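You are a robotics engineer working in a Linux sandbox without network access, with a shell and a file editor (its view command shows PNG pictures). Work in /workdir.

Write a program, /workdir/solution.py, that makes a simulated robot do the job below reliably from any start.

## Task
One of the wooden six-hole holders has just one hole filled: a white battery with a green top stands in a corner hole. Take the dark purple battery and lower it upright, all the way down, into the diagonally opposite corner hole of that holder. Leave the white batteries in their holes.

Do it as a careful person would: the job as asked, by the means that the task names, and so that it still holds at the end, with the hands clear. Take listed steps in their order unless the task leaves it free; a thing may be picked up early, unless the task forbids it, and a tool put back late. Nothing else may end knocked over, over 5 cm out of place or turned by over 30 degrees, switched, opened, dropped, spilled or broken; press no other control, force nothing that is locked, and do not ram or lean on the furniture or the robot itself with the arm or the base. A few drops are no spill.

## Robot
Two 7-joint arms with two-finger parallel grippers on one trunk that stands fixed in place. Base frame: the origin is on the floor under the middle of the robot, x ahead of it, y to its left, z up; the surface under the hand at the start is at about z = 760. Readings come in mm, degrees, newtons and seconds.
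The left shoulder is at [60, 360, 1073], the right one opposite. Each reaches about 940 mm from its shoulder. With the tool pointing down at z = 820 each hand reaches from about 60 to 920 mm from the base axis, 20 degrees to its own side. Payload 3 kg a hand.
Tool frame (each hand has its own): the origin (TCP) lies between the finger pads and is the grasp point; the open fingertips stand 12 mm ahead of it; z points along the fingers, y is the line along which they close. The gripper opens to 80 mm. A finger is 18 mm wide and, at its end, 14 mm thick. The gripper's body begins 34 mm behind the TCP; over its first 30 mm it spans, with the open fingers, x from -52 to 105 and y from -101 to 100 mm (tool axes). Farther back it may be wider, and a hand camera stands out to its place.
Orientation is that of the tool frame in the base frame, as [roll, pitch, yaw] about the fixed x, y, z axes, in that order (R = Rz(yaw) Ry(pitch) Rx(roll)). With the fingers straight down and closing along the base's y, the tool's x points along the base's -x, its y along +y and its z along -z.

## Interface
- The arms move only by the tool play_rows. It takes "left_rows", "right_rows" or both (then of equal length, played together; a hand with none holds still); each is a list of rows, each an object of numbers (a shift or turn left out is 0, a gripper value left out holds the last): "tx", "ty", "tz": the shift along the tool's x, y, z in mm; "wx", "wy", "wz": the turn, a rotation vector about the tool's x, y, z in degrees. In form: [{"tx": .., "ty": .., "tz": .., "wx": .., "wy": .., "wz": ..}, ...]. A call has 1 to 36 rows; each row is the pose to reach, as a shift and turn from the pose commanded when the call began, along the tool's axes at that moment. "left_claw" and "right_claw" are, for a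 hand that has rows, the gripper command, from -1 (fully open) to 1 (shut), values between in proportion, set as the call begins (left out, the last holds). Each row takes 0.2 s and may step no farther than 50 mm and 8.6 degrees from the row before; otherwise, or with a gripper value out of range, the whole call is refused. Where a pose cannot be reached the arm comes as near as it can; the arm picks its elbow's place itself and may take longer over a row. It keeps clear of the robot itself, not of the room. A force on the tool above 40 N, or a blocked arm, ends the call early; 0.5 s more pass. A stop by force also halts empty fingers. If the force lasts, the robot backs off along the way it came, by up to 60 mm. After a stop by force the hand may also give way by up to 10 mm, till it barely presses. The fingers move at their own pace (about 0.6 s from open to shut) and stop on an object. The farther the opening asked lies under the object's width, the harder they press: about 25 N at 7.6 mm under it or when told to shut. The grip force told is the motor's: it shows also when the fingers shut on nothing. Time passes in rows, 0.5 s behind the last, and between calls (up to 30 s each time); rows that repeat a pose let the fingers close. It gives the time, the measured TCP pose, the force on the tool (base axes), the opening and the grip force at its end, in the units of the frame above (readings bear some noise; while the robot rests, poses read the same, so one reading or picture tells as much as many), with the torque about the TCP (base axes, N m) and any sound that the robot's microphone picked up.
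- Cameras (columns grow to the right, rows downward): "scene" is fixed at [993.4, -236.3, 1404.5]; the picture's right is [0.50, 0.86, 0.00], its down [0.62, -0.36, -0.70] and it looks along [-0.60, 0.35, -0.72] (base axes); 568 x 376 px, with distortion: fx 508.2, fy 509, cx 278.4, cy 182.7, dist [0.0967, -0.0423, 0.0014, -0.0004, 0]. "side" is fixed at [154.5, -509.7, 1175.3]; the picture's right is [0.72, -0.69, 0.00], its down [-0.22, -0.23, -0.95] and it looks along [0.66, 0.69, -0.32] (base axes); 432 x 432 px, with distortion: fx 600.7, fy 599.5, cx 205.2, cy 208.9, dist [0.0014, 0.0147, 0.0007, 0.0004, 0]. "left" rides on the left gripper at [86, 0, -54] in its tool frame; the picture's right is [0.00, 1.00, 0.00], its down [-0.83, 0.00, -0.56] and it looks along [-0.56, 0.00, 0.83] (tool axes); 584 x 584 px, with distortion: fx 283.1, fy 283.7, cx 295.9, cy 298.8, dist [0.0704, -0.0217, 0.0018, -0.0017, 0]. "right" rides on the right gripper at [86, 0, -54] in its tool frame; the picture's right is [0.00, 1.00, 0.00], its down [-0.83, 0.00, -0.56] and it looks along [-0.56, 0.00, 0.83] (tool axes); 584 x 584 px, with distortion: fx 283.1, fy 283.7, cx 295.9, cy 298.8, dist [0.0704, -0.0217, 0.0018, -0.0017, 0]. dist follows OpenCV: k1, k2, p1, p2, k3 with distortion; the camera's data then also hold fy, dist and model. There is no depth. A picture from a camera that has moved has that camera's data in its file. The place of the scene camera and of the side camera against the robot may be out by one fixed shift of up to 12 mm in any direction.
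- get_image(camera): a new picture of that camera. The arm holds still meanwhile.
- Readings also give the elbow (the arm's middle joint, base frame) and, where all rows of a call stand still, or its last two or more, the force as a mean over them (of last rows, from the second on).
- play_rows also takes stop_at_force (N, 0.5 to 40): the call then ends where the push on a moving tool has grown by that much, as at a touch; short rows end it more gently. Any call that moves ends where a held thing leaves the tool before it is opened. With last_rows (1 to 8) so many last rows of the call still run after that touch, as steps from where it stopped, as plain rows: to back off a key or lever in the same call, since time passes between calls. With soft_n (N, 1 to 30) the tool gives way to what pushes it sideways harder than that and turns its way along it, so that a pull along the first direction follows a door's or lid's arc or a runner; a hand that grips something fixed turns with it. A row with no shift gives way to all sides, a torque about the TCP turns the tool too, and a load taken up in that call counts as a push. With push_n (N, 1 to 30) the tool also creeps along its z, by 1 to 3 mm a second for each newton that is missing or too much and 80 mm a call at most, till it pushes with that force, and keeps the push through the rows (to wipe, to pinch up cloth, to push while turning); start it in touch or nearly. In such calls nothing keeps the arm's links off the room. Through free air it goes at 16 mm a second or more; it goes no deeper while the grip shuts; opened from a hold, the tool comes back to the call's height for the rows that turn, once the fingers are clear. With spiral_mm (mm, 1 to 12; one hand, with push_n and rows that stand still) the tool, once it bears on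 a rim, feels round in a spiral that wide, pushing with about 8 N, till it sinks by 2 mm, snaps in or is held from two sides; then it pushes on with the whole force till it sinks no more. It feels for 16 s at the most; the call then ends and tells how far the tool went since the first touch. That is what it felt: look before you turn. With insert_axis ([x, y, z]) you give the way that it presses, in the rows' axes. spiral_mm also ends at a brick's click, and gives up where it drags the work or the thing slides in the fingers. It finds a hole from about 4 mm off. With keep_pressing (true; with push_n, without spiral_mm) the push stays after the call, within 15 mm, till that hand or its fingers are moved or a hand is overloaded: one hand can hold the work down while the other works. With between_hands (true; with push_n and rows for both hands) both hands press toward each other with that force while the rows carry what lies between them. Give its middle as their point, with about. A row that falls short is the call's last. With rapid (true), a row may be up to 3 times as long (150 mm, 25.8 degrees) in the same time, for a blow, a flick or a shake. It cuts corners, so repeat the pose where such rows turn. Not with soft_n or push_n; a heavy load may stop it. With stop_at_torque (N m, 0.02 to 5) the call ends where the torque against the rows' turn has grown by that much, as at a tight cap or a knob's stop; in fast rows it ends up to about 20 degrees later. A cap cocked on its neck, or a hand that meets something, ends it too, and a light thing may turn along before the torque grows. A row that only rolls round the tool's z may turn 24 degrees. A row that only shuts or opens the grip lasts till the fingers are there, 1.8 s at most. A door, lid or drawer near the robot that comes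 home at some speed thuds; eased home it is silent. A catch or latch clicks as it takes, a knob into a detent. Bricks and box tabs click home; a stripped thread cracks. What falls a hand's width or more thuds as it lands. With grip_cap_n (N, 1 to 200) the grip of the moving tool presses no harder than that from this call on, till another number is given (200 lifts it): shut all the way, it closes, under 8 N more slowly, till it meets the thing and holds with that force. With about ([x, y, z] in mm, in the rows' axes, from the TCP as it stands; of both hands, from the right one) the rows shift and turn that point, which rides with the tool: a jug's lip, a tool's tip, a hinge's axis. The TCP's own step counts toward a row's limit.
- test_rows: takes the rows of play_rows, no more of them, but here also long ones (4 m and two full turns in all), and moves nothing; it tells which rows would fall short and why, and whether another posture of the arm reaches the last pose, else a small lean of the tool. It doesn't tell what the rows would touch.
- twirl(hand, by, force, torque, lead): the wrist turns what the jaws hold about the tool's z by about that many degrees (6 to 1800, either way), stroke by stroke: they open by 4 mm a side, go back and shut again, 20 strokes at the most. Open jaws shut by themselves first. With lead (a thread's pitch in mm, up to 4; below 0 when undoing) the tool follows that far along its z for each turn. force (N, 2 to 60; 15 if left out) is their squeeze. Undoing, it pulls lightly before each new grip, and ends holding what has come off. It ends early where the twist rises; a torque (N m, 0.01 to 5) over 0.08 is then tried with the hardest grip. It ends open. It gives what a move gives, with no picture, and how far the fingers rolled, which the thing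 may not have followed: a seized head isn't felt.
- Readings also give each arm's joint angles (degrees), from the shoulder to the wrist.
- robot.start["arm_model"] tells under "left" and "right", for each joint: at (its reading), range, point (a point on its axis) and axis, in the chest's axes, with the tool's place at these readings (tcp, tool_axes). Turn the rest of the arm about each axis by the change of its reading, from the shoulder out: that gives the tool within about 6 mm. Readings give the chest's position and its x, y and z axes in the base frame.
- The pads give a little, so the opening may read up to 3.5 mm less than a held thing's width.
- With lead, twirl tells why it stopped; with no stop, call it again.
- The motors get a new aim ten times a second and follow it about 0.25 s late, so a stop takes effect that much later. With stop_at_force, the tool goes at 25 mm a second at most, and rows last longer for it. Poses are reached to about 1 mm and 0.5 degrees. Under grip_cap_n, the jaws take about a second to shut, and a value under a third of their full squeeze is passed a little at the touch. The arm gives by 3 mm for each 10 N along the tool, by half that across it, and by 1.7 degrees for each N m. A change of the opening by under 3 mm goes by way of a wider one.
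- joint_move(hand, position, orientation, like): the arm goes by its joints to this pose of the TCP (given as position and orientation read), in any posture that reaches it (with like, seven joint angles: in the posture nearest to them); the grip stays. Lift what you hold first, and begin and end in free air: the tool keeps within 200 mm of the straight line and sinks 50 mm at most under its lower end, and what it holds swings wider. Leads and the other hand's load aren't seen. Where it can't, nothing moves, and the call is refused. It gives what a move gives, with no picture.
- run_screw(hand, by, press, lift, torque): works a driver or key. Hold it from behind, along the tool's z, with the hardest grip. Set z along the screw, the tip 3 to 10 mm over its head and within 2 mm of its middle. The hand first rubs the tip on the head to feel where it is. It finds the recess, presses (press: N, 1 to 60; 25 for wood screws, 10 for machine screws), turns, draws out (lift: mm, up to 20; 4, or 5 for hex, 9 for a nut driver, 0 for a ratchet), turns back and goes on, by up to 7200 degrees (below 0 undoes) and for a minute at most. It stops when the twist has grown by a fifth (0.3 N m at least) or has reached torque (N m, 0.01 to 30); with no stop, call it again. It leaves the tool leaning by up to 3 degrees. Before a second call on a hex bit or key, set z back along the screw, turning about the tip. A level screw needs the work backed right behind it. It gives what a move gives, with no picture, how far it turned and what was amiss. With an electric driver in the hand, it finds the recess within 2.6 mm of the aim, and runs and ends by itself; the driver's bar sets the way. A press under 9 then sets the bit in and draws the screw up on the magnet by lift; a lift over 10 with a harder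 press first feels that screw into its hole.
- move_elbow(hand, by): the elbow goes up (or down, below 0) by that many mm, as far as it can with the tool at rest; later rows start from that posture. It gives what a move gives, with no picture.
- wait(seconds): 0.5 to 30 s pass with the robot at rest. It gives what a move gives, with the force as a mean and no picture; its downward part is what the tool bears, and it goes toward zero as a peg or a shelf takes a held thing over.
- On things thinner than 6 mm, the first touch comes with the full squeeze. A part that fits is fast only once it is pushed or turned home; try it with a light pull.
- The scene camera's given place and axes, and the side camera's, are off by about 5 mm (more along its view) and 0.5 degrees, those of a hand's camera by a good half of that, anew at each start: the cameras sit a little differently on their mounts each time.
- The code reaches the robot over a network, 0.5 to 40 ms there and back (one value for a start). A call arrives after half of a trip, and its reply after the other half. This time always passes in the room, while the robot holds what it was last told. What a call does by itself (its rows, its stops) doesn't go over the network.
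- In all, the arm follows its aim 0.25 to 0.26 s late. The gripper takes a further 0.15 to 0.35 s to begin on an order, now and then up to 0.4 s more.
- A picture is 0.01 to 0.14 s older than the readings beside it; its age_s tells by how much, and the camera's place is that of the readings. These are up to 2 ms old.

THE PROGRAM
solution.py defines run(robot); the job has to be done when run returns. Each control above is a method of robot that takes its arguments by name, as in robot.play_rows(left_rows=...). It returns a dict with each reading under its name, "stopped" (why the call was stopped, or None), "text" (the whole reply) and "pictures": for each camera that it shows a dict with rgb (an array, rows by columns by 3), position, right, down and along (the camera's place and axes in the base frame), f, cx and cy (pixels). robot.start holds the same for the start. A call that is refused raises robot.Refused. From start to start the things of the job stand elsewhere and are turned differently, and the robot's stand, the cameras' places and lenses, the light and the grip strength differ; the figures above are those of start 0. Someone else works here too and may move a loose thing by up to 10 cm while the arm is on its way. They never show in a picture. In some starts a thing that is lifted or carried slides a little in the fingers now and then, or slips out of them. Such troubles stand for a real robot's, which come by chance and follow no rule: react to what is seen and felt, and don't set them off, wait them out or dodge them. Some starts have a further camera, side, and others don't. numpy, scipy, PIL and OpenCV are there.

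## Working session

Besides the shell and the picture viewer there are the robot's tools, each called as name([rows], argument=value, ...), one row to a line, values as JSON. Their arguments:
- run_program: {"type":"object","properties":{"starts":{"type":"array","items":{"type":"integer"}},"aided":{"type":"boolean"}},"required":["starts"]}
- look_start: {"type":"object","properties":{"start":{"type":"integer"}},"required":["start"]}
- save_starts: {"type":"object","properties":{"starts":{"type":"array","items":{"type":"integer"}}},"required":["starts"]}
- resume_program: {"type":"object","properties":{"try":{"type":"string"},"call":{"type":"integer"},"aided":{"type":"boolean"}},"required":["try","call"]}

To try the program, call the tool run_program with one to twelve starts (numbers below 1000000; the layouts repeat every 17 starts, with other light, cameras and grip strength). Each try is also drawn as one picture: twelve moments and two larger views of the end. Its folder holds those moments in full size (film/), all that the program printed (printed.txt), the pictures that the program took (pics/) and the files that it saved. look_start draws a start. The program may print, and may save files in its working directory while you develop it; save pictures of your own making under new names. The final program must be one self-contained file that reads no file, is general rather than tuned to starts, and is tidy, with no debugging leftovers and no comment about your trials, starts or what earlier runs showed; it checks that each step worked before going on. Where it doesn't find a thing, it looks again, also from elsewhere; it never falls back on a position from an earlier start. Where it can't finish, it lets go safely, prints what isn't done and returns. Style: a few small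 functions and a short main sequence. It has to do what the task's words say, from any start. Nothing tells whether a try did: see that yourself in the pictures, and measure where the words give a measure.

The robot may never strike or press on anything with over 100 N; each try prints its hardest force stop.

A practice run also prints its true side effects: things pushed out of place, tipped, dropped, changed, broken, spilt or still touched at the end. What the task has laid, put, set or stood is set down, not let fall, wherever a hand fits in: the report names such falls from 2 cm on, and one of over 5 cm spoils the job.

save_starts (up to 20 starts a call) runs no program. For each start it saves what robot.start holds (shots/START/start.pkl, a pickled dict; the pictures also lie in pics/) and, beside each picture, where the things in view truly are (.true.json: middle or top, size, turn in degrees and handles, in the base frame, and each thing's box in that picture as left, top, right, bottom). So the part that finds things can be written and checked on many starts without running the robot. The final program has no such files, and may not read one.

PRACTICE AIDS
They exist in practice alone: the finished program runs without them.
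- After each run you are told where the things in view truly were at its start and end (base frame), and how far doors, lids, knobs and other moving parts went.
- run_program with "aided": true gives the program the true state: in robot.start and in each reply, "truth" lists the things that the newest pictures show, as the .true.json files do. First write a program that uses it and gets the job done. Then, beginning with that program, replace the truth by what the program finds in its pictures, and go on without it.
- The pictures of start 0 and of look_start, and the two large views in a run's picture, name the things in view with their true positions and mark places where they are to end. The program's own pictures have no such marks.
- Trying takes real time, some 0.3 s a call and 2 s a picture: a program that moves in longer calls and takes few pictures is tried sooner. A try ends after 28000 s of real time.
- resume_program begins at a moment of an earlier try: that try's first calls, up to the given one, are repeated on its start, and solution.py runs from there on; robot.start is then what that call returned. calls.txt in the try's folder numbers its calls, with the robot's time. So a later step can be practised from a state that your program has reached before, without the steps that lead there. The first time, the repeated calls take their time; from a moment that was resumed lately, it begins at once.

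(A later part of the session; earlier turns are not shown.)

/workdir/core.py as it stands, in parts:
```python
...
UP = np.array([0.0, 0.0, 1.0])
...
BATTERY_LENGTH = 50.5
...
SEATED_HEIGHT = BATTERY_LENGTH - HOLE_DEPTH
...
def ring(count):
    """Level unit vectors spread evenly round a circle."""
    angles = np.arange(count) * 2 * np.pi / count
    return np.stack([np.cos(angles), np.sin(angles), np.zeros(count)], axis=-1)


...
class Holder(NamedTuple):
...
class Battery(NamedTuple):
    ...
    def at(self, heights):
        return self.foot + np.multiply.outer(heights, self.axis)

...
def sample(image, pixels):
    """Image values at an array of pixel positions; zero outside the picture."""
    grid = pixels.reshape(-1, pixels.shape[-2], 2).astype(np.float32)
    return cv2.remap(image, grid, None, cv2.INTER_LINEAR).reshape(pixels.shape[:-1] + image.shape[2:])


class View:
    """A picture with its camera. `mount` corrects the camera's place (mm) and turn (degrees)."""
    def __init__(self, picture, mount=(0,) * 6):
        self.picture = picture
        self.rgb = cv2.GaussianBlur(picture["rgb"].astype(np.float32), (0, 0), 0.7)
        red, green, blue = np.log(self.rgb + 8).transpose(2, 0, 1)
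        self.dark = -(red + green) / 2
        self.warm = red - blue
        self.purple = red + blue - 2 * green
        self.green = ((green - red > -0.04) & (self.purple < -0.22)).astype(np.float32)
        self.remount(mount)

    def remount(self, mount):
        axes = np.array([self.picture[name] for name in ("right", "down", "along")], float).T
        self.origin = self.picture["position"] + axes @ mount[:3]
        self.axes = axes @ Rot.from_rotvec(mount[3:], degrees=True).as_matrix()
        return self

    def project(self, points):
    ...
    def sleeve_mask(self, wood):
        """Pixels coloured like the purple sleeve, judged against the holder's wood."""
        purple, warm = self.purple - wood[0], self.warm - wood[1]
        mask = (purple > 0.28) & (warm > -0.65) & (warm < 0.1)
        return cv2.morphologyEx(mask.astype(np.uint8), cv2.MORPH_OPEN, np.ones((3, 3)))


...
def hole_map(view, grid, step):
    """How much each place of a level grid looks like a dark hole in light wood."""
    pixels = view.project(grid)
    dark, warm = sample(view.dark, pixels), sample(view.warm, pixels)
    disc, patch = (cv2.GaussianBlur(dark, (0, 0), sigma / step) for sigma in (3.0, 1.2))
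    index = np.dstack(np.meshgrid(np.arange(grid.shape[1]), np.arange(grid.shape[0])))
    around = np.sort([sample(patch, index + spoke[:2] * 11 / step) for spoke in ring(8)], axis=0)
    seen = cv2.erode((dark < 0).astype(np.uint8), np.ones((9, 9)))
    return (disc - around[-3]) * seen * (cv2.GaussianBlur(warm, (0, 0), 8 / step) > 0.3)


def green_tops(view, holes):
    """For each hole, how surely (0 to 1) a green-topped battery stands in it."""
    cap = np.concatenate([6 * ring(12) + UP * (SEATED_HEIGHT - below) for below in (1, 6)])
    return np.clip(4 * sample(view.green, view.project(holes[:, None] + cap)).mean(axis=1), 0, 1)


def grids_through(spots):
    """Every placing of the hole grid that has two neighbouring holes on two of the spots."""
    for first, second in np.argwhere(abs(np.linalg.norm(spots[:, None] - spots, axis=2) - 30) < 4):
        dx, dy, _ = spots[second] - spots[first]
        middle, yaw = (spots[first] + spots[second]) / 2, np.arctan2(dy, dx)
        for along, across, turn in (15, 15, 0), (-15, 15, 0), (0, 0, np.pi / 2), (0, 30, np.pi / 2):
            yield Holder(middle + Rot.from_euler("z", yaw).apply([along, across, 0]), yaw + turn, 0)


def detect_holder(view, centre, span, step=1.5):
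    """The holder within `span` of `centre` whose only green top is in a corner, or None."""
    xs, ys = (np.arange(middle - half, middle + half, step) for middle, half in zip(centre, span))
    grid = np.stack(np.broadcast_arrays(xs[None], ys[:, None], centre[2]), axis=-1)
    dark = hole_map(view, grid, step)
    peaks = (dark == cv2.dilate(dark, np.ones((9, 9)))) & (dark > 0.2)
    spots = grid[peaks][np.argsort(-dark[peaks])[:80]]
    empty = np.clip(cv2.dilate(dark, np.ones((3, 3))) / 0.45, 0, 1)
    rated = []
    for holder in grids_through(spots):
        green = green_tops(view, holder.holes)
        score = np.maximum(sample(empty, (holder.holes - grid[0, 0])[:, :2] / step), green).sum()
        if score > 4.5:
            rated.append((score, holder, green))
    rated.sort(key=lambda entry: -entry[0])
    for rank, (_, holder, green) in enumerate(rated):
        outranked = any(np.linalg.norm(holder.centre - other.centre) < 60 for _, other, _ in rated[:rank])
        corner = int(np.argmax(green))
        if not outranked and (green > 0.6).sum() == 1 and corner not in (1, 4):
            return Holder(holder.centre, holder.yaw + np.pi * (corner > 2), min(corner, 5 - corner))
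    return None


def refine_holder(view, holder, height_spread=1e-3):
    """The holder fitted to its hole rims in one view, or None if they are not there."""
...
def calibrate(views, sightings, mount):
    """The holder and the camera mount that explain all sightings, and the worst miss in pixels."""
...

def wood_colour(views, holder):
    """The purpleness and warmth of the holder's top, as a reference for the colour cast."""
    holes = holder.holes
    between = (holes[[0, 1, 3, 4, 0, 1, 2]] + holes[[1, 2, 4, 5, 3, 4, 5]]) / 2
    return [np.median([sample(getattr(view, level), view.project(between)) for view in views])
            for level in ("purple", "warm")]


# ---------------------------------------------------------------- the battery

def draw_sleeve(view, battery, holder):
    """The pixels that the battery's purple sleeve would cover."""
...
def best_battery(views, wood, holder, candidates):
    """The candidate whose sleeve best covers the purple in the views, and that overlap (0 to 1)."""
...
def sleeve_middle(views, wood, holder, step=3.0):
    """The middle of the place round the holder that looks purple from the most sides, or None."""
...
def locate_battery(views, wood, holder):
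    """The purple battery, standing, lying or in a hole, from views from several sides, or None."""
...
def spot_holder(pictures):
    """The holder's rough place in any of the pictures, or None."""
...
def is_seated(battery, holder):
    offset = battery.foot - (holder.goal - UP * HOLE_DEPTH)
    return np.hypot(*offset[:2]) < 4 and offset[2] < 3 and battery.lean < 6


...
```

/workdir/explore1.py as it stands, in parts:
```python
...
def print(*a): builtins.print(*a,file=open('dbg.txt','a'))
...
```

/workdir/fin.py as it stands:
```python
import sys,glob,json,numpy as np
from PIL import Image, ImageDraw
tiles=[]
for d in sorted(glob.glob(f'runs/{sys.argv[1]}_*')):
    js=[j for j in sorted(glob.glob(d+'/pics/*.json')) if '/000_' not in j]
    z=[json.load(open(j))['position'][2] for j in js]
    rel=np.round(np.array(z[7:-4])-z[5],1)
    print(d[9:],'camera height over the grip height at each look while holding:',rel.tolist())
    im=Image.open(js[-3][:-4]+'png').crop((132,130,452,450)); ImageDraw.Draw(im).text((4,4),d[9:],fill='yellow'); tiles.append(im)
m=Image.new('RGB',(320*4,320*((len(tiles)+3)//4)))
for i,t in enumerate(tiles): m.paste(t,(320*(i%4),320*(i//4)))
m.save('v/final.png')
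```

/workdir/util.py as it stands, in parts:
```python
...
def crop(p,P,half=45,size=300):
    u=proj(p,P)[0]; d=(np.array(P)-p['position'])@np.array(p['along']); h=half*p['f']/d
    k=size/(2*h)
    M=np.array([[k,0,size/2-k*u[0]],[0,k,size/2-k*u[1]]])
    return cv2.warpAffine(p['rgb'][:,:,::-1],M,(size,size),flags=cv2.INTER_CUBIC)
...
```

```bash
cd /workdir && cat util.py | head -40; cat > rep.py <<'E'
import sys,glob,json,numpy as np
from PIL import Image
from core import *
np.set_printoptions(suppress=True,precision=2,linewidth=200)
def load(j):
    p=json.load(open(j)); p['rgb']=np.array(Image.open(j[:-4]+'png').convert('RGB'))
    for k in ('position','right','down','along'): p[k]=np.array(p[k],float)
    return p
if __name__=='__main__':
    d=sys.argv[1]
    js=sorted(glob.glob(d+'/pics/*.json'))
    h=spot_holder({j.split('_')[-1][:-5]:load(j) for j in js if '/000_' in j}); print(h,h.goal)
    hand=[j for j in js if '/000_' not in j]
    for k in range(0,min(len(hand),int(sys.argv[2])),4):
        vs=[];ss=[]
        for j in hand[k:k+4]:
            v=View(load(j)); s=detect_holder(v,h.centre,(170,170)); s2=s and refine_holder(v,s,height_spread=10)
            print(j[-14:],s and (s.goal,round(np.degrees(s.yaw),1),s.green),s2 and s2.goal)
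            vs.append(v);ss.append(s2); h=s2 or h
        seen=[(v,s) for v,s in zip(vs,ss) if s]
        if len(seen)>=3:
            f,m,miss=calibrate(*zip(*seen),np.zeros(6)); print('cal',f.goal,m,miss)
            vs=[v.remount(m) for v in vs]; wood=wood_colour(vs,f); print('wood',wood,'mid',sleeve_middle(vs,wood,f),'bat',locate_battery(vs,wood,f))
E
python rep.py runs/022_start780010 16; python - <<'E'
import glob
from PIL import Image
fs=[f for f in sorted(glob.glob('/workdir/runs/022_start780010/pics/*.png')) if '/000_' not in f][:8]
m=Image.new('RGB',(1280,640))
for i,f in enumerate(fs): m.paste(Image.open(f).crop((132,130,452,450)),(320*(i%4),320*(i//4)))
m.save('/workdir/v/a.png')
E
```

```text
import pickle,json,cv2,numpy as np
def proj(p,P):
    P=np.atleast_2d(P).astype(float)-np.array(p['position'])
    R=np.array([p['right'],p['down'],p['along']])
    c=P@R.T; x=c[:,0]/c[:,2]; y=c[:,1]/c[:,2]
    k1,k2,p1,p2,k3=p['dist']; r=x*x+y*y; g=1+k1*r+k2*r*r+k3*r**3
    return np.stack([p['cx']+p['f']*(x*g+2*p1*x*y+p2*(r+2*x*x)),p['cy']+p['fy']*(y*g+p1*(r+2*y*y)+2*p2*x*y)],1)
def load(i):
    s=pickle.load(open(f'shots/{i}/start.pkl','rb'))
    t={}
    for c in s['pictures']:
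        for x in json.load(open(f'shots/{i}/pics/000_{c}.true.json'))['things']:
            t[x['name']]=x
    return s,t
def crop(p,P,half=45,size=300):
    u=proj(p,P)[0]; d=(np.array(P)-p['position'])@np.array(p['along']); h=half*p['f']/d
    k=size/(2*h)
    M=np.array([[k,0,size/2-k*u[0]],[0,k,size/2-k*u[1]]])
    return cv2.warpAffine(p['rgb'][:,:,::-1],M,(size,size),flags=cv2.INTER_CUBIC)
def grid(ims,n):
    ims=list(ims)
    while len(ims)%n: ims.append(ims[0]*0)
    return np.vstack([np.hstack(ims[i:i+n]) for i in range(0,len(ims),n)])
Holder(centre=array([726.5, 151.5, 790. ]), yaw=np.float64(1.5707963267948966), green=2) [711.5 121.5 790. ]
/004_left.json None None
/006_left.json None None
/009_left.json None None
/011_left.json None None
019_scene.json (array([690., 142., 790.]), np.float64(450.0), 2) [693.33 137.82 794.73]
/020_side.json (array([715.16, 133.66, 794.73]), np.float64(87.0), 2) [716.39 134.48 793.23]
/023_left.json None None
/026_left.json None None
/028_left.json None None
/031_left.json None None
038_scene.json (array([693.38, 138.54, 793.23]), np.float64(92.9), 2) [694.37 136.85 796.16]
/039_side.json (array([713.19, 131.19, 796.16]), np.float64(87.0), 2) [715.37 133.3  794.06]
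/042_left.json None None
/045_left.json None None
/047_left.json None None
/050_left.json None None
```

View /workdir/v/a.png

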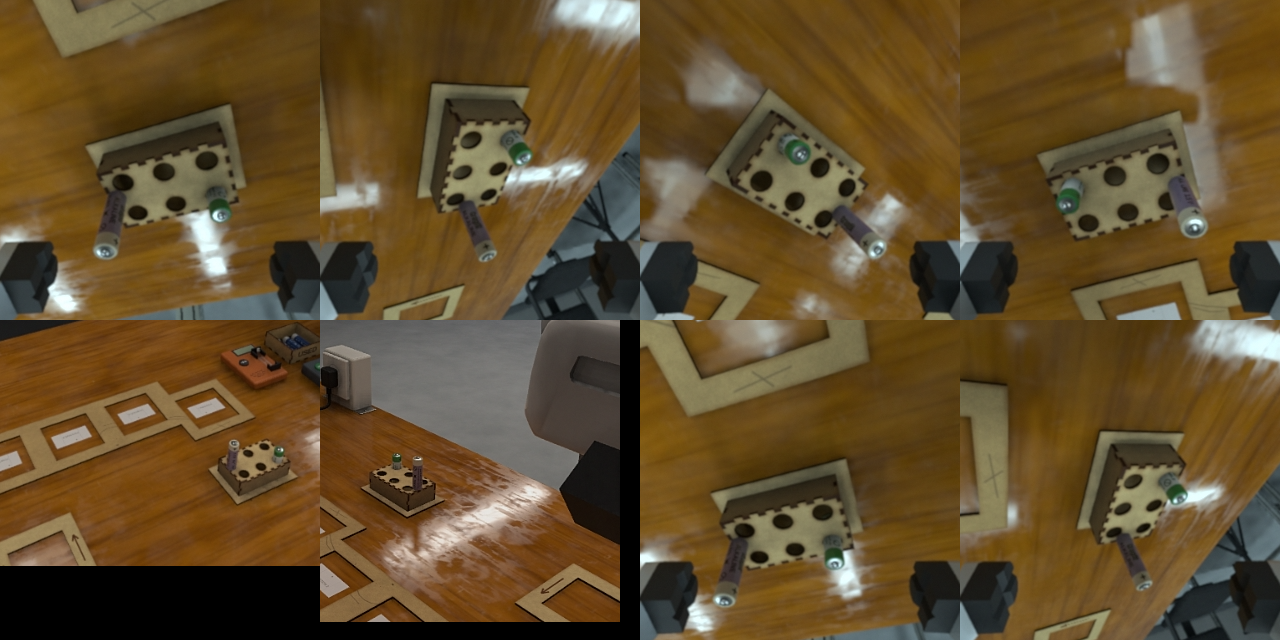

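```bash
cd /workdir && cat > g1.py <<'E'
from rep import *
d='runs/022_start780010'
h=Holder(np.array([727,154,790.]),np.pi/2,2)
for j in sorted(glob.glob(d+'/pics/*.json'))[3:8]:
    v=View(load(j)); hh=refine_holder(v,h,10) or h
    holes=hh.holes; between = (holes[[0, 1, 3, 4, 0, 1, 2]] + holes[[1, 2, 4, 5, 3, 4, 5]]) / 2
    r,g,b=np.log(sample(v.rgb,v.project(between))+8).T
    print(j[-14:],'green_tops',green_tops(v,holes),'wood g-r %.2f purple %.2f warm %.2f'%(np.median(g-r),np.median(r+b-2*g),np.median(r-b)))
E
python g1.py; ls shots | wc -l; ls runs | wc -l; du -sh runs; nproc
```

```text
/000_side.json green_tops [0. 0. 1. 0. 0. 0.] wood g-r -0.26 purple -0.11 warm 0.57
/004_left.json green_tops [0.   0.   1.   0.07 1.   1.  ] wood g-r -0.03 purple -0.25 warm 0.32
/006_left.json green_tops [0.   0.24 1.   0.   1.   1.  ] wood g-r -0.02 purple -0.26 warm 0.31
/009_left.json green_tops [0. 1. 1. 0. 1. 1.] wood g-r -0.02 purple -0.26 warm 0.31
/011_left.json green_tops [0.92 1.   1.   0.   0.   0.  ] wood g-r -0.03 purple -0.26 warm 0.32
57
130
3.4G	runs
2
```

```bash
cd /workdir && cat > data.py <<'E'
import re,pickle,os
from rep import *
GOAL={0:(680,-25),1:(824,-25),2:(712,80),3:(712,-70),4:(673,25),5:(712,194),6:(805,-75),7:(818,-75),8:(672,25),9:(712,154),10:(833,-75),11:(712,110),12:(797,-75),13:(762,50),14:(862,-25),15:(712,78),16:(712,124)}
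def true_holder(s): return Holder(np.r_[np.array(GOAL[s%17])+[15,30],790.],np.pi/2,2)
def items():
    """(start, camera, kind, json) once per start number"""
    done=set()
    for d in sorted(glob.glob('runs/0[12]*_start*'),reverse=True)+sorted(glob.glob('shots/*')):
        s=int(re.search(r'(\d+)$',d)[1])
        if s in done: continue
        js=sorted(j for j in glob.glob(d+'/pics/*.json') if not j.endswith('true.json'))
        if not js: continue
        done.add(s)
        for j in js:
            if '/000_' in j: yield s,j.split('_')[-1][:-5],'start',j
        hand=[j for j in js if '/000_' not in j and j.split('_')[-1][:-5] in('left','right')]
        for j in hand[:4]: yield s,j.split('_')[-1][:-5],'survey',j
        if len(hand)>12 and '/020_' not in d and d[5:8]>='014':
            for j in hand[-4:]: yield s,j.split('_')[-1][:-5],'final',j
E
cat > g2.py <<'E'
from data import *
rows=[]
for s,cam,kind,j in items():
    if kind=='start' and cam in('left','right'): continue
    v=View(load(j)); h=refine_holder(v,true_holder(s),10)
    if not h: continue
    holes=h.holes; between = (holes[[0, 1, 3, 4, 0, 1, 2]] + holes[[1, 2, 4, 5, 3, 4, 5]]) / 2
    L=np.log(v.rgb+8)
    wood=np.median(sample(L,v.project(between)),axis=0)
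    cap = np.concatenate([6 * ring(12) + UP * (SEATED_HEIGHT - below) for below in (1, 6)])
    caps=sample(L,v.project(holes[:,None]+cap))
    rows.append((s,cam,kind,j,wood,caps))
pickle.dump(rows,open('cols.pkl','wb'))
print(len(rows),len({r[0] for r in rows}))
for cam in('scene','side','left','right'):
    w=np.array([r[4] for r in rows if r[1]==cam]); r,g,b=w.T
    print(cam,len(w),*[n+str(np.percentile(x,[0,5,50,95,100])) for n,x in(('g-r',g-r),(' purple',r+b-2*g),(' warm',r-b),(' g',np.exp(g)))])
E
time python g2.py
```

```text
705 117
scene 106 g-r[-0.36 -0.31 -0.23 -0.17 -0.15]  purple[-0.23 -0.2  -0.15 -0.06  0.19]  warm[0.43 0.49 0.61 0.73 0.87]  g[ 50.56  74.52 117.09 146.88 160.92]
side 104 g-r[-0.43 -0.33 -0.24 -0.17 -0.09]  purple[-0.23 -0.19 -0.14 -0.07  0.26]  warm[0.35 0.48 0.61 0.74 0.94]  g[ 51.36  72.09 114.7  148.37 161.8 ]
left 242 g-r[-0.3  -0.29 -0.25 -0.14 -0.02]  purple[-0.32 -0.21 -0.16 -0.1   0.01]  warm[0.26 0.47 0.64 0.72 0.74]  g[ 73.83  86.87 115.36 149.17 159.34]
right 253 g-r[-0.31 -0.28 -0.23 -0.15 -0.11]  purple[-0.24 -0.21 -0.16 -0.08 -0.03]  warm[0.34 0.44 0.61 0.71 0.74]  g[ 70.64  85.23 104.67 137.23 155.38]
real	1m36.447s
user	1m27.603s
sys	0m2.668s
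```

```bash
cd /workdir && cat > g3.py <<'E'
import pickle,numpy as np
np.set_printoptions(suppress=True,precision=2,linewidth=200)
rows=pickle.load(open('cols.pkl','rb'))
def score(a,b,sel):
    G=[];O=[]
    for s,cam,kind,j,wood,caps in rows:
        if not sel(cam): continue
        r,g,bl=np.moveaxis(caps-wood,-1,0)
        m=np.clip(4*((g-r>a)&(r+bl-2*g<b)).mean(axis=1),0,9)
        G.append(m[2]);O.append(np.delete(m,2).max())
    G=np.array(G);O=np.array(O)
    return 'green p0,1,5,50 %s  other p95,99,100 %s  ok %.3f'%(np.percentile(G,[0,1,5,50]),np.percentile(O,[95,99,100]),np.mean((G>0.6)&(O<=0.6)))
for name,sel in(('fixed',lambda c:c in('scene','side')),('hand',lambda c:c in('left','right'))):
    print(name)
    for a in 0.12,0.16,0.2,0.25:
        for b in -0.03,-0.07,-0.12:
            print(a,b,score(a,b,sel))
E
python g3.py
```

```text
fixed
0.12 -0.03 green p0,1,5,50 [0.   0.   0.   2.33]  other p95,99,100 [0.92 2.15 3.83]  ok 0.729
0.12 -0.07 green p0,1,5,50 [0.   0.   0.   2.17]  other p95,99,100 [0.67 2.15 3.83]  ok 0.743
0.12 -0.12 green p0,1,5,50 [0.   0.   0.   1.83]  other p95,99,100 [0.59 2.12 3.67]  ok 0.743
0.16 -0.03 green p0,1,5,50 [0.   0.   0.   2.08]  other p95,99,100 [0.67 1.8  3.83]  ok 0.748
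0.16 -0.07 green p0,1,5,50 [0. 0. 0. 2.]  other p95,99,100 [0.5  1.79 3.83]  ok 0.752
0.16 -0.12 green p0,1,5,50 [0.   0.   0.   1.83]  other p95,99,100 [0.5  1.48 3.67]  ok 0.748
0.2 -0.03 green p0,1,5,50 [0.   0.   0.   1.83]  other p95,99,100 [0.5  1.32 3.5 ]  ok 0.733
0.2 -0.07 green p0,1,5,50 [0.   0.   0.   1.83]  other p95,99,100 [0.5  1.32 3.5 ]  ok 0.733
0.2 -0.12 green p0,1,5,50 [0.   0.   0.   1.67]  other p95,99,100 [0.5 1.3 3.5]  ok 0.733
0.25 -0.03 green p0,1,5,50 [0.  0.  0.  1.5]  other p95,99,100 [0.33 1.15 3.  ]  ok 0.719
0.25 -0.07 green p0,1,5,50 [0.  0.  0.  1.5]  other p95,99,100 [0.26 1.15 3.  ]  ok 0.719
0.25 -0.12 green p0,1,5,50 [0.   0.   0.   1.33]  other p95,99,100 [0.17 1.15 3.  ]  ok 0.714
hand
0.12 -0.03 green p0,1,5,50 [0.5  1.   1.67 2.83]  other p95,99,100 [0. 0. 0.]  ok 0.996
0.12 -0.07 green p0,1,5,50 [0.5  1.   1.67 2.67]  other p95,99,100 [0. 0. 0.]  ok 0.996
0.12 -0.12 green p0,1,5,50 [0.5  1.   1.67 2.67]  other p95,99,100 [0. 0. 0.]  ok 0.996
0.16 -0.03 green p0,1,5,50 [0.17 1.   1.5  2.83]  other p95,99,100 [0. 0. 0.]  ok 0.996
0.16 -0.07 green p0,1,5,50 [0.17 1.   1.5  2.67]  other p95,99,100 [0. 0. 0.]  ok 0.996
0.16 -0.12 green p0,1,5,50 [0.17 1.   1.5  2.67]  other p95,99,100 [0. 0. 0.]  ok 0.996
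0.2 -0.03 green p0,1,5,50 [0.17 1.   1.5  2.67]  other p95,99,100 [0. 0. 0.]  ok 0.994
0.2 -0.07 green p0,1,5,50 [0.17 1.   1.5  2.67]  other p95,99,100 [0. 0. 0.]  ok 0.994
0.2 -0.12 green p0,1,5,50 [0.17 1.   1.5  2.67]  other p95,99,100 [0. 0. 0.]  ok 0.994
0.25 -0.03 green p0,1,5,50 [0.   0.99 1.5  2.5 ]  other p95,99,100 [0. 0. 0.]  ok 0.994
0.25 -0.07 green p0,1,5,50 [0.   0.99 1.5  2.5 ]  other p95,99,100 [0. 0. 0.]  ok 0.994
0.25 -0.12 green p0,1,5,50 [0.   0.99 1.5  2.5 ]  other p95,99,100 [0. 0. 0.]  ok 0.994
```

```bash
cd /workdir && python - <<'E'
s=open('core.py').read()
s=s.replace('''        self.green = ((green - red > -0.04) & (self.purple < -0.22)).astype(np.float32)
''','')
old=s[s.index('def green_tops'):s.index('def grids_through')]
wood=s[s.index('def wood_colour'):s.index('# ---------------------------------------------------------------- the battery')]
s=s.replace(wood,'')
new=wood+'''def green_tops(view, holder):
    """For each hole, how surely (0 to 1) a green-topped battery stands in it."""
    cap = np.concatenate([6 * ring(12) + UP * (SEATED_HEIGHT - below) for below in (1, 6)])
    pixels, wood = view.project(holder.holes[:, None] + cap), wood_colour([view], holder)
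    purple, warm = sample(view.purple, pixels) - wood[0], sample(view.warm, pixels) - wood[1]
    return np.clip(4 * ((purple < -0.07) & (purple + warm < -0.32)).mean(axis=1), 0, 1)


'''
s=s.replace(old,new)
s=s.replace("green = green_tops(view, holder.holes)","green = green_tops(view, holder)")
s=s.replace("8 / step) > 0.3)","8 / step) > 0)")
open('core.py','w').write(s)
E
diff core_v4.py core.py; python rep.py runs/022_start780010 4
cat > stress.py <<'E'
import importlib,sys,time
from multiprocessing import Pool
from data import *
C=importlib.import_module(sys.argv[1]); mode=sys.argv[2]; level=float(sys.argv[3]); seed=int(sys.argv[4]) if len(sys.argv)>4 else 0
cv2.setNumThreads(1)
def spoil(seed):
    r=np.random.default_rng(seed)
    gains=np.exp(level*r.normal(0,0.09,3)+level*r.normal(0,0.2)); gam=np.exp(level*r.normal(0,0.08)); bl=level*r.uniform(0,0.8); nz=level*r.uniform(0,4); sat=np.exp(level*r.normal(0,0.08))
    def f(p):
        x=p['rgb']/255.; x=x.mean(2,keepdims=True)+(x-x.mean(2,keepdims=True))*sat
        x=255*np.clip(x*gains,0,1)**gam
        if bl>0.1: x=cv2.GaussianBlur(x,(0,0),bl)
        return dict(p,rgb=np.clip(x+r.normal(0,1,x.shape)*nz,0,255).astype(np.uint8))
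    return f,f'gain{gains} gam{gam:.2f} bl{bl:.1f} nz{nz:.1f} sat{sat:.2f}'
def job(a):
    (s,kind),js=a; f,desc=spoil([s,seed]); T=true_holder(s); t=time.time()
    if kind=='start':
        h=C.spot_holder({j.split('_')[-1][:-5]:f(load(j)) for j in js})
        if h is None: return s,kind,'none',desc
        e=np.linalg.norm((h.goal-T.goal)[:2]); return s,kind,'ok' if e<25 else f'WRONG {h.goal}',desc
    vs=[C.View(f(load(j))) for j in js]; ss=[]
    for v in vs:
        x=C.detect_holder(v,T.centre,(170,170)); ss.append(x and C.refine_holder(v,x,10))
    seen=[(v,x) for v,x in zip(vs,ss) if x]
    if len(seen)<3: return s,kind,f'SEEN{len(seen)}',desc
    h,m,miss=C.calibrate(*zip(*seen),np.zeros(6))
    if miss>1.2: return s,kind,f'MISS{miss:.1f}',desc
    if np.linalg.norm(h.goal-T.goal)>7: return s,kind,f'WRONG {h.goal}',desc
    vs=[v.remount(m) for v in vs]; w=C.wood_colour(vs,h); b=C.locate_battery(vs,w,h)
    if b is None: return s,kind,'NOBATT',desc
    if kind=='final': return s,kind,('ok' if len(seen)==4 else 'ok3') if C.is_seated(b,h) else f'UNSEATED {b.foot-h.goal} {b.lean:.1f}',desc
    off={2:[1,14],16:[11,-9]}.get(s%17,[16,12]); e=b.foot-h.goal-np.r_[off,0]
    return s,kind,('ok' if len(seen)==4 else 'ok3') if np.abs(e).max()<2.5 and b.lean<4 else f'BATT {e} {b.lean:.1f}',desc
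if __name__=='__main__':
    sets={}
    for s,cam,kind,j in items():
        if (kind=='start')==(mode=='start') and not(s==780010 and kind=='final'): sets.setdefault((s,kind),[]).append(j)
    from collections import Counter
    with Pool(2) as P: R=P.map(job,list(sets.items()),chunksize=2)
    print(sys.argv[1:],Counter((r[1],r[2].split()[0][:4]) for r in R))
    for r in R:
        if not r[2].startswith('ok'): print(*r)
E
export OMP_NUM_THREADS=1 OPENBLAS_NUM_THREADS=1; time python stress.py core survey 0
```

```text
121d120
<         self.green = ((green - red > -0.04) & (self.purple < -0.22)).astype(np.float32)
204c203
<     return (disc - around[-3]) * seen * (cv2.GaussianBlur(warm, (0, 0), 8 / step) > 0.3)
---
>     return (disc - around[-3]) * seen * (cv2.GaussianBlur(warm, (0, 0), 8 / step) > 0)
207c206,214
< def green_tops(view, holes):
---
> def wood_colour(views, holder):
>     """The purpleness and warmth of the holder's top, as a reference for the colour cast."""
>     holes = holder.holes
>     between = (holes[[0, 1, 3, 4, 0, 1, 2]] + holes[[1, 2, 4, 5, 3, 4, 5]]) / 2
>     return [np.median([sample(getattr(view, level), view.project(between)) for view in views])
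>             for level in ("purple", "warm")]
> 
> 
> def green_tops(view, holder):
210c217,219
<     return np.clip(4 * sample(view.green, view.project(holes[:, None] + cap)).mean(axis=1), 0, 1)
---
>     pixels, wood = view.project(holder.holes[:, None] + cap), wood_colour([view], holder)
>     purple, warm = sample(view.purple, pixels) - wood[0], sample(view.warm, pixels) - wood[1]
>     return np.clip(4 * ((purple < -0.07) & (purple + warm < -0.32)).mean(axis=1), 0, 1)
232c241
<         green = green_tops(view, holder.holes)
---
>         green = green_tops(view, holder)
279,286d287
< 
< 
< def wood_colour(views, holder):
<     """The purpleness and warmth of the holder's top, as a reference for the colour cast."""
<     holes = holder.holes
<     between = (holes[[0, 1, 3, 4, 0, 1, 2]] + holes[[1, 2, 4, 5, 3, 4, 5]]) / 2
<     return [np.median([sample(getattr(view, level), view.project(between)) for view in views])
<             for level in ("purple", "warm")]
Holder(centre=array([719. , 157.5, 790. ]), yaw=np.float64(7.853981633974483), green=2) [704.  127.5 790. ]
/004_left.json (array([707.35, 124.  , 790.  ]), np.float64(93.0), 2) [709.36 123.83 784.53]
/006_left.json (array([714.11, 124.83, 784.53]), np.float64(450.0), 2) [713.63 124.47 783.97]
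/009_left.json (array([716.03, 124.02, 783.97]), np.float64(90.0), 2) [715.85 124.67 785.52]
/011_left.json (array([716.77, 122.71, 785.52]), np.float64(90.0), 2) [715.13 122.44 784.87]
cal [711.91 123.25 789.66] [ 0.32  4.82 -2.9  -0.06 -0.01  0.11] 0.26120665639228946
wood [np.float32(-0.2562067), np.float32(0.3123816)] mid [724.53 113.6  803.49] bat Battery(foot=array([722.96, 114.38, 790.11]), axis=array([ 0.  , -0.01,  1.  ]))
['core', 'survey', '0'] Counter({('survey', 'ok'): 67, ('final', 'ok'): 51, ('survey', 'ok3'): 4, ('survey', 'WRON'): 1})
3910 survey WRONG [678.51 -28.05 802.45] gain[1. 1. 1.] gam1.00 bl0.0 nz0.0 sat1.00
real	1m51.256s
user	3m24.885s
sys	0m9.666s
```

```bash
cd /workdir && ls -d runs/*start3910; ls runs/015_start3910/pics | head -20 | tr '\n' ' '; export OMP_NUM_THREADS=1 OPENBLAS_NUM_THREADS=1; python stress.py core survey 1 1; python stress.py core start 0; python stress.py core_v4 start 0
```

```text
runs/014_start3910
runs/015_start3910
000_left.json 000_left.png 000_right.json 000_right.png 000_scene.json 000_scene.png 000_side.json 000_side.png 003_scene.json 003_scene.png 004_side.json 004_side.png 006_left.json 006_left.png 010_right.json 010_right.png 013_right.json 013_right.png 015_right.json 015_right.png ['core', 'survey', '1', '1'] Counter({('survey', 'ok'): 65, ('final', 'ok'): 47, ('survey', 'ok3'): 5, ('final', 'NOBA'): 4, ('survey', 'NOBA'): 1, ('survey', 'MISS'): 1})
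670018 final NOBATT gain[0.89 0.7  0.81] gam1.05 bl0.7 nz2.5 sat0.93
9102 final NOBATT gain[0.96 0.9  0.96] gam0.81 bl0.2 nz3.0 sat0.99
9 survey NOBATT gain[1.54 1.24 1.51] gam0.91 bl0.7 nz3.5 sat0.90
7008 final NOBATT gain[1.15 1.27 1.43] gam0.97 bl0.3 nz1.3 sat0.84
7003 final NOBATT gain[0.9  0.93 0.95] gam1.00 bl0.5 nz3.5 sat0.84
3910 survey MISS1.5 gain[1.01 0.98 0.8 ] gam1.13 bl0.2 nz3.4 sat1.03
['core', 'start', '0'] Counter({('start', 'ok'): 116, ('start', 'WRON'): 1})
11 start WRONG [735.39 138.8  790.  ] gain[1. 1. 1.] gam1.00 bl0.0 nz0.0 sat1.00
['core_v4', 'start', '0'] Counter({('start', 'ok'): 116, ('start', 'WRON'): 1})
11 start WRONG [732.57 138.69 790.  ] gain[1. 1. 1.] gam1.00 bl0.0 nz0.0 sat1.00
```

```bash
cd /workdir && cat > sl1.py <<'E'
from data import *
from multiprocessing import Pool
cv2.setNumThreads(1)
def job(a):
    (s,kind),js=a; T=true_holder(s)
    vs=[View(load(j)) for j in js]; ss=[]
    for v in vs:
        x=detect_holder(v,T.centre,(170,170)); ss.append(x and refine_holder(v,x,10))
    seen=[(v,x) for v,x in zip(vs,ss) if x]
    if len(seen)<3: return None
    h,m,miss=calibrate(*zip(*seen),np.zeros(6))
    if miss>1.2 or np.linalg.norm(h.goal-T.goal)>7: return None
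    vs=[v.remount(m) for v in vs]; w=wood_colour(vs,h); b=locate_battery(vs,w,h)
    if b is None: return None
    ins=[];top=[]
    for v in vs:
        d=cv2.erode(draw_sleeve(v,b,h),np.ones((3,3)))>0
        ins.append(np.c_[v.purple[d]-w[0],v.warm[d]-w[1],v.dark[d]])
    return dict(s=s,kind=kind,js=js,h=h,m=m,w=w,b=b,ins=np.concatenate(ins),ov=best_battery(vs,w,h,[b])[1])
if __name__=='__main__':
    sets={}
    for s,cam,kind,j in items():
        if kind!='start' and not(s==780010 and kind=='final'): sets.setdefault((s,kind),[]).append(j)
    with Pool(2) as P: R=[r for r in P.map(job,list(sets.items()),chunksize=2) if r]
    pickle.dump(R,open('sets.pkl','wb'))
    for kind in 'survey','final':
        Q=[r for r in R if r['kind']==kind]; print(kind,len(Q),'overlap',np.percentile([r['ov'] for r in Q],[0,5,25,50,100]))
        for name,k in('purple',0),('warm',1):
            for q in 10,50,90: print('  ',name,'pct',q,np.percentile([np.percentile(r['ins'][:,k],q) for r in Q],[0,5,50,95,100]))
        print(sorted((round(r['ov'],2),r['s']) for r in Q)[:6])
E
export OMP_NUM_THREADS=1 OPENBLAS_NUM_THREADS=1; python sl1.py
```

```text
survey 71 overlap [0.6  0.63 0.68 0.71 0.77]
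   purple pct 10 [0.18 0.22 0.25 0.27 0.28]
   purple pct 50 [0.33 0.34 0.37 0.4  0.4 ]
   purple pct 90 [0.42 0.43 0.45 0.48 0.48]
   warm pct 10 [-0.42 -0.39 -0.37 -0.32 -0.27]
   warm pct 50 [-0.29 -0.28 -0.24 -0.2  -0.15]
   warm pct 90 [-0.15 -0.14 -0.08 -0.04 -0.01]
[(np.float64(0.6), 3405), (np.float64(0.62), 3304), (np.float64(0.63), 15), (np.float64(0.63), 3506), (np.float64(0.64), 3203), (np.float64(0.66), 11)]
final 51 overlap [0.52 0.55 0.59 0.61 0.69]
   purple pct 10 [0.19 0.21 0.25 0.29 0.29]
   purple pct 50 [0.34 0.35 0.38 0.39 0.41]
   purple pct 90 [0.41 0.41 0.44 0.47 0.48]
   warm pct 10 [-0.4  -0.39 -0.37 -0.34 -0.32]
   warm pct 50 [-0.31 -0.3  -0.27 -0.22 -0.21]
   warm pct 90 [-0.18 -0.17 -0.11 -0.01  0.01]
[(np.float64(0.52), 9304), (np.float64(0.54), 4112), (np.float64(0.55), 7009), (np.float64(0.56), 7008), (np.float64(0.56), 9102), (np.float64(0.57), 3001)]
```

```bash
cd /workdir && cat > r2.py <<'E'
from data import *
js=[j for j in sorted(glob.glob('runs/021_start9102/pics/*.json')) if '/000_' not in j][-8:-4]
T=true_holder(9102)
vs=[View(load(j)) for j in js]; ss=[]
for v in vs:
    x=detect_holder(v,T.centre,(170,170)); ss.append(x and refine_holder(v,x,10)); print(ss[-1] and ss[-1].goal)
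seen=[(v,x) for v,x in zip(vs,ss) if x]
h,m,miss=calibrate(*zip(*seen),np.zeros(6)); print(h.goal,m,miss)
vs=[v.remount(m) for v in vs]; w=wood_colour(vs,h); print(w,sleeve_middle(vs,w,h),locate_battery(vs,w,h))
ims=[]
for v in vs:
    im=v.picture['rgb'].copy(); im[v.sleeve_mask(w)>0]=(255,0,255); ims.append(cv2.resize(im,(400,400)))
Image.fromarray(np.hstack(ims)).save('v/a.png')
E
python r2.py
```

```text
[821.25 -76.48 788.58]
[818.99 -77.05 788.33]
[817.15 -76.22 787.48]
[815.52 -75.01 786.89]
[817.81 -75.78 791.43] [-3.35  5.58 -1.8   0.57  0.48 -0.76] 1.2388571736634049
[np.float32(-0.16096981), np.float32(0.6057956)] [818.9  -76.33 789.58] Battery(foot=array([817.98, -75.34, 765.41]), axis=array([-0.,  0.,  1.]))
```

View /workdir/v/a.png

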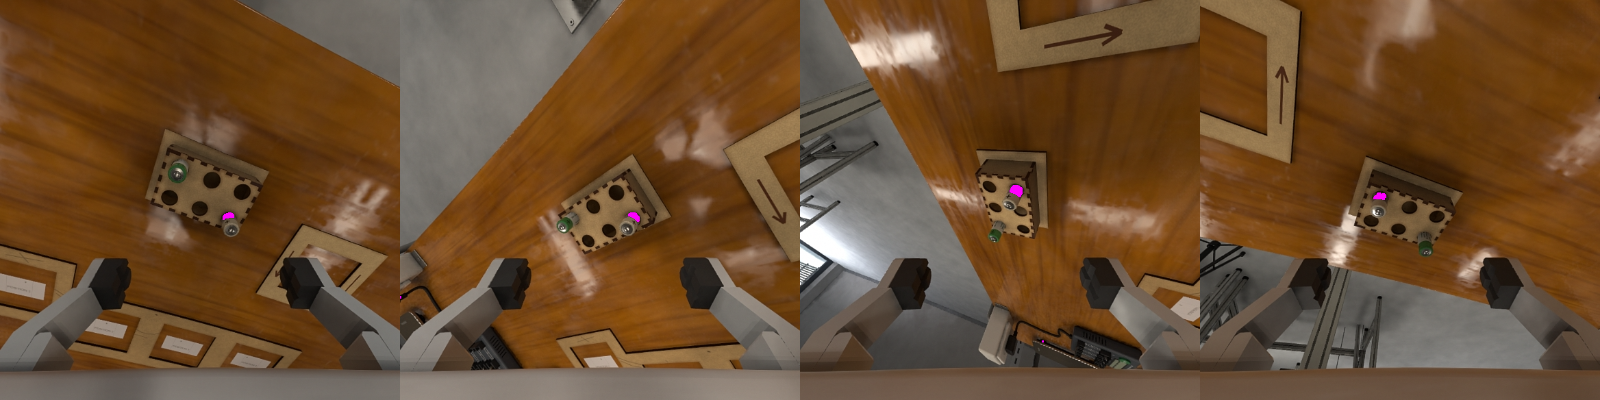

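```bash
cd /workdir && grep -h '^calibrate' runs/*/dbg.txt | awk '{print $NF}' | tr -d ')' | python -c "
import sys,numpy as np
x=np.array([float(l) for l in sys.stdin]); print(len(x),np.percentile(x,[5,50,90,95,99,100]))"
sed 's/purple > 0.28/purple > 0.24/' core.py > c24.py; sed 's/purple > 0.28/purple > 0.21/' core.py > c21.py
export OMP_NUM_THREADS=1 OPENBLAS_NUM_THREADS=1; python stress.py c24 survey 1 1;  python stress.py c21 survey 1 1; python stress.py c24 survey 0
```

```text
213 [0.15   0.27   0.47   0.514  0.7128 0.96  ]
['c24', 'survey', '1', '1'] Counter({('survey', 'ok'): 65, ('final', 'ok'): 51, ('survey', 'ok3'): 6, ('survey', 'MISS'): 1})
3910 survey MISS1.5 gain[1.01 0.98 0.8 ] gam1.13 bl0.2 nz3.4 sat1.03
['c21', 'survey', '1', '1'] Counter({('survey', 'ok'): 65, ('final', 'ok'): 50, ('survey', 'ok3'): 6, ('final', 'UNSE'): 1, ('survey', 'MISS'): 1})
890012 final UNSEATED [-137.78   42.42  -29.34] 76.7 gain[0.97 0.97 1.05] gam1.07 bl0.5 nz0.9 sat1.14
3910 survey MISS1.5 gain[1.01 0.98 0.8 ] gam1.13 bl0.2 nz3.4 sat1.03
['c24', 'survey', '0'] Counter({('survey', 'ok'): 67, ('final', 'ok'): 51, ('survey', 'ok3'): 4, ('survey', 'WRON'): 1})
3910 survey WRONG [678.51 -28.05 802.45] gain[1. 1. 1.] gam1.00 bl0.0 nz0.0 sat1.00
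```

```bash
cd /workdir && sed -i 's/purple > 0.28/purple > 0.25/' core.py && export OMP_NUM_THREADS=1 OPENBLAS_NUM_THREADS=1; python stress.py core survey 1 2;  python stress.py core survey 1 3; python stress.py core start 1 2; cat > tp.py <<'E'
from data import *
R=[r for r in pickle.load(open('sets.pkl','rb')) if r['kind']=='survey' and r['js'][0][5:8] in('014','016','017','019','021','022')]
out=[]
for r in R:
    d=os.path.dirname(r['js'][0]); js=[j for j in sorted(glob.glob(d+'/*.json')) if '/000_' not in j and not j.endswith('true.json')][4:6]
    if r['s']==780010: continue
    disc=r['b'].at(BATTERY_LENGTH) + np.concatenate([1.5 * ring(6), 4 * ring(12)])
    row=[]
    for j in js:
        v=View(load(j),r['m']); row.append(np.median(sample(v.warm,v.project(disc)))-r['w'][1])
    out.append(row)
print(len(out),np.percentile(out,[0,5,50,95,100],axis=0).T)
E
python tp.py
```

```text
['core', 'survey', '1', '2'] Counter({('survey', 'ok'): 64, ('final', 'ok'): 49, ('survey', 'ok3'): 5, ('survey', 'SEEN'): 1, ('final', 'SEEN'): 1, ('survey', 'NOBA'): 1, ('final', 'NOBA'): 1, ('survey', 'WRON'): 1})
9304 survey SEEN2 gain[1.43 1.19 1.58] gam0.94 bl0.7 nz2.1 sat1.01
9304 final SEEN2 gain[1.43 1.19 1.58] gam0.94 bl0.7 nz2.1 sat1.01
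9001 survey NOBATT gain[1.05 0.92 0.91] gam0.87 bl0.3 nz4.0 sat0.83
9001 final NOBATT gain[1.05 0.92 0.91] gam0.87 bl0.3 nz4.0 sat0.83
3910 survey WRONG [678.5  -28.04 802.5 ] gain[1.04 0.84 0.9 ] gam1.23 bl0.4 nz1.8 sat0.94
['core', 'survey', '1', '3'] Counter({('survey', 'ok'): 65, ('final', 'ok'): 50, ('survey', 'ok3'): 6, ('final', 'NOBA'): 1, ('survey', 'WRON'): 1})
7003 final NOBATT gain[0.81 0.71 0.92] gam1.04 bl0.2 nz3.4 sat0.97
3910 survey WRONG [678.5  -28.06 802.47] gain[0.98 1.02 1.21] gam0.88 bl0.4 nz0.0 sat0.88
['core', 'start', '1', '2'] Counter({('start', 'ok'): 116, ('start', 'WRON'): 1})
11 start WRONG [735.39 138.8  790.  ] gain[0.9  0.95 0.85] gam1.10 bl0.1 nz1.7 sat0.97
52 [[-0.44 -0.43 -0.38 -0.35 -0.31]
 [-0.44 -0.43 -0.39 -0.35 -0.26]]
```

```bash
cd /workdir && cat > m1.py <<'E'
import core
from data import *
from multiprocessing import Pool
cv2.setNumThreads(1)
_fo=core.fit_outline; last={}
def fo(*a):
    r=_fo(*a); last['share']=r[1]; return r
core.fit_outline=fo
def job(r):
    out=[]
    for k,j in enumerate(r['js']):
        v=View(load(j)); T=true_holder(r['s']); x=core.detect_holder(v,T.centre,(170,170)); last.clear()
        y=core.refine_holder(v,x or T,10)
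        v.remount(r['m']); step=1.5; c=r['h'].centre
        xs, ys = (np.arange(m - 100, m + 100, step) for m in c[:2])
        grid = np.stack(np.broadcast_arrays(xs[None], ys[:, None], c[2]), axis=-1)
        dark=hole_map(v,grid,step); e=sample(cv2.dilate(dark,np.ones((3,3))),(r['h'].holes-grid[0,0])[:,:2]/step)
        g=green_tops(v,r['h'])
        out.append((r['s'],r['kind'],k,x is not None,last['share'],np.maximum(np.clip(e/0.45,0,1),g).sum(),e,g))
    return out
if __name__=='__main__':
    with Pool(2) as P: O=sum(P.map(job,pickle.load(open('sets.pkl','rb')),chunksize=2),[])
    print('share',np.percentile([o[4] for o in O],[0,1,5,25,50,100]),'score',np.percentile([o[5] for o in O],[0,1,5,25,50,100]))
    for o in O:
        if not o[3] or o[4]<0.42 or o[5]<4.8: print(*o[:4],'%.2f %.2f'%o[4:6],*o[6:])
E
export OMP_NUM_THREADS=1 OPENBLAS_NUM_THREADS=1; python m1.py
```

```text
share [0.22 0.76 0.8  0.85 0.88 0.97] score [1.31 5.   5.13 5.5  6.   6.  ]
0 survey 1 False 0.84 4.64 [1.12 0.14 0.13 0.51 0.69 1.25] [0.   0.   0.33 0.   0.   0.  ]
3809 survey 0 False 0.81 4.07 [-0.01  0.69  0.06  0.03  0.71  0.49] [0. 0. 1. 0. 0. 0.]
3304 survey 0 False 0.22 1.31 [ 0.02 -0.02 -0.37 -0.36 -0.01  0.12] [0. 0. 1. 0. 0. 0.]
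3203 survey 0 False 0.56 3.20 [ 0.   -0.02  0.25  0.42  0.11  0.87] [0. 0. 1. 0. 0. 0.]
```

```bash
cd /workdir && cat > m2.py <<'E'
import sys; sys.argv=['x','core','survey','1','2']
from stress import *
r=[r for r in pickle.load(open('sets.pkl','rb')) if r['s']==9304][0]
f,desc=spoil([9304,2]); ims=[]
for j in r['js']:
    v=View(f(load(j)),r['m']); step=1.5; c=r['h'].centre
    xs, ys = (np.arange(m - 100, m + 100, step) for m in c[:2])
    grid = np.stack(np.broadcast_arrays(xs[None], ys[:, None], c[2]), axis=-1)
    dark=hole_map(v,grid,step); e=sample(cv2.dilate(dark,np.ones((3,3))),(r['h'].holes-grid[0,0])[:,:2]/step)
    print(e,green_tops(v,r['h']),wood_colour([v],r['h']),detect_holder(v,c,(170,170)) is not None)
E
python m2.py; python fin.py 022 2>&1 | grep -v 780010
```

```text
[0.22 1.42 0.39 1.24 1.08 1.12] [0. 1. 1. 0. 0. 0.] [np.float32(0.24360391), np.float32(0.6314797)] False
[0.08 1.17 0.29 1.12 0.79 0.87] [0. 1. 1. 0. 0. 0.] [np.float32(0.23838331), np.float32(0.61519426)] False
[1.03 1.11 0.22 1.07 1.25 1.27] [0. 0. 1. 0. 0. 0.] [np.float32(0.25038782), np.float32(0.61015946)] True
[0.83 0.85 0.02 0.79 0.91 0.99] [0. 0. 1. 0. 0. 0.] [np.float32(0.2326403), np.float32(0.63555056)] True
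start120012 camera height over the grip height at each look while holding: [5.5, 6.4, 5.3, -28.1]
start230019 camera height over the grip height at each look while holding: [5.5, 6.3, 5.3, 5.2, 6.3, -27.5]
start26262 camera height over the grip height at each look while holding: [6.0, 6.5, 0.1, 6.1, 6.8, -0.2, 4.0, 5.9, 5.9, 5.4, 6.6, 0.0, 6.1, -27.5]
start340010 camera height over the grip height at each look while holding: [5.8, 5.5, -0.4, 5.8, -27.4]
start37373 camera height over the grip height at each look while holding: [5.2, 5.6, 10.3, 11.5, 6.0, 9.9, 10.9, 10.8, 5.5, 11.0, 5.6, 11.0, 5.8, 10.5, 10.2, 11.0, 11.1, 5.4, 10.8, 11.5, 11.5, 10.8, 10.5, 5.9, 11.0, 11.7, 5.9, 11.0, 10.7, 10.9, -21.7]
start450017 camera height over the grip height at each look while holding: [6.1, 5.4, 5.4, 5.3, 6.2, 5.0, -27.6]
start48484 camera height over the grip height at each look while holding: [5.1, 6.4, 5.1, 5.0, 5.1, 6.0, -0.4, 4.9, 5.8, -27.6]
start560010 camera height over the grip height at each look while holding: [5.5, 5.6, 5.0, 6.2, 0.6, 5.3, 6.4, -26.9]
start670018 camera height over the grip height at each look while holding: [5.0, 5.2, 4.1, 5.1, 5.0, 4.9, -27.8]
start890012 camera height over the grip height at each look while holding: [6.1, 6.5, 6.2, 4.5, 5.8, 4.5, -27.7]
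start915151 camera height over the grip height at each look while holding: [5.2, 6.0, -27.4]
```

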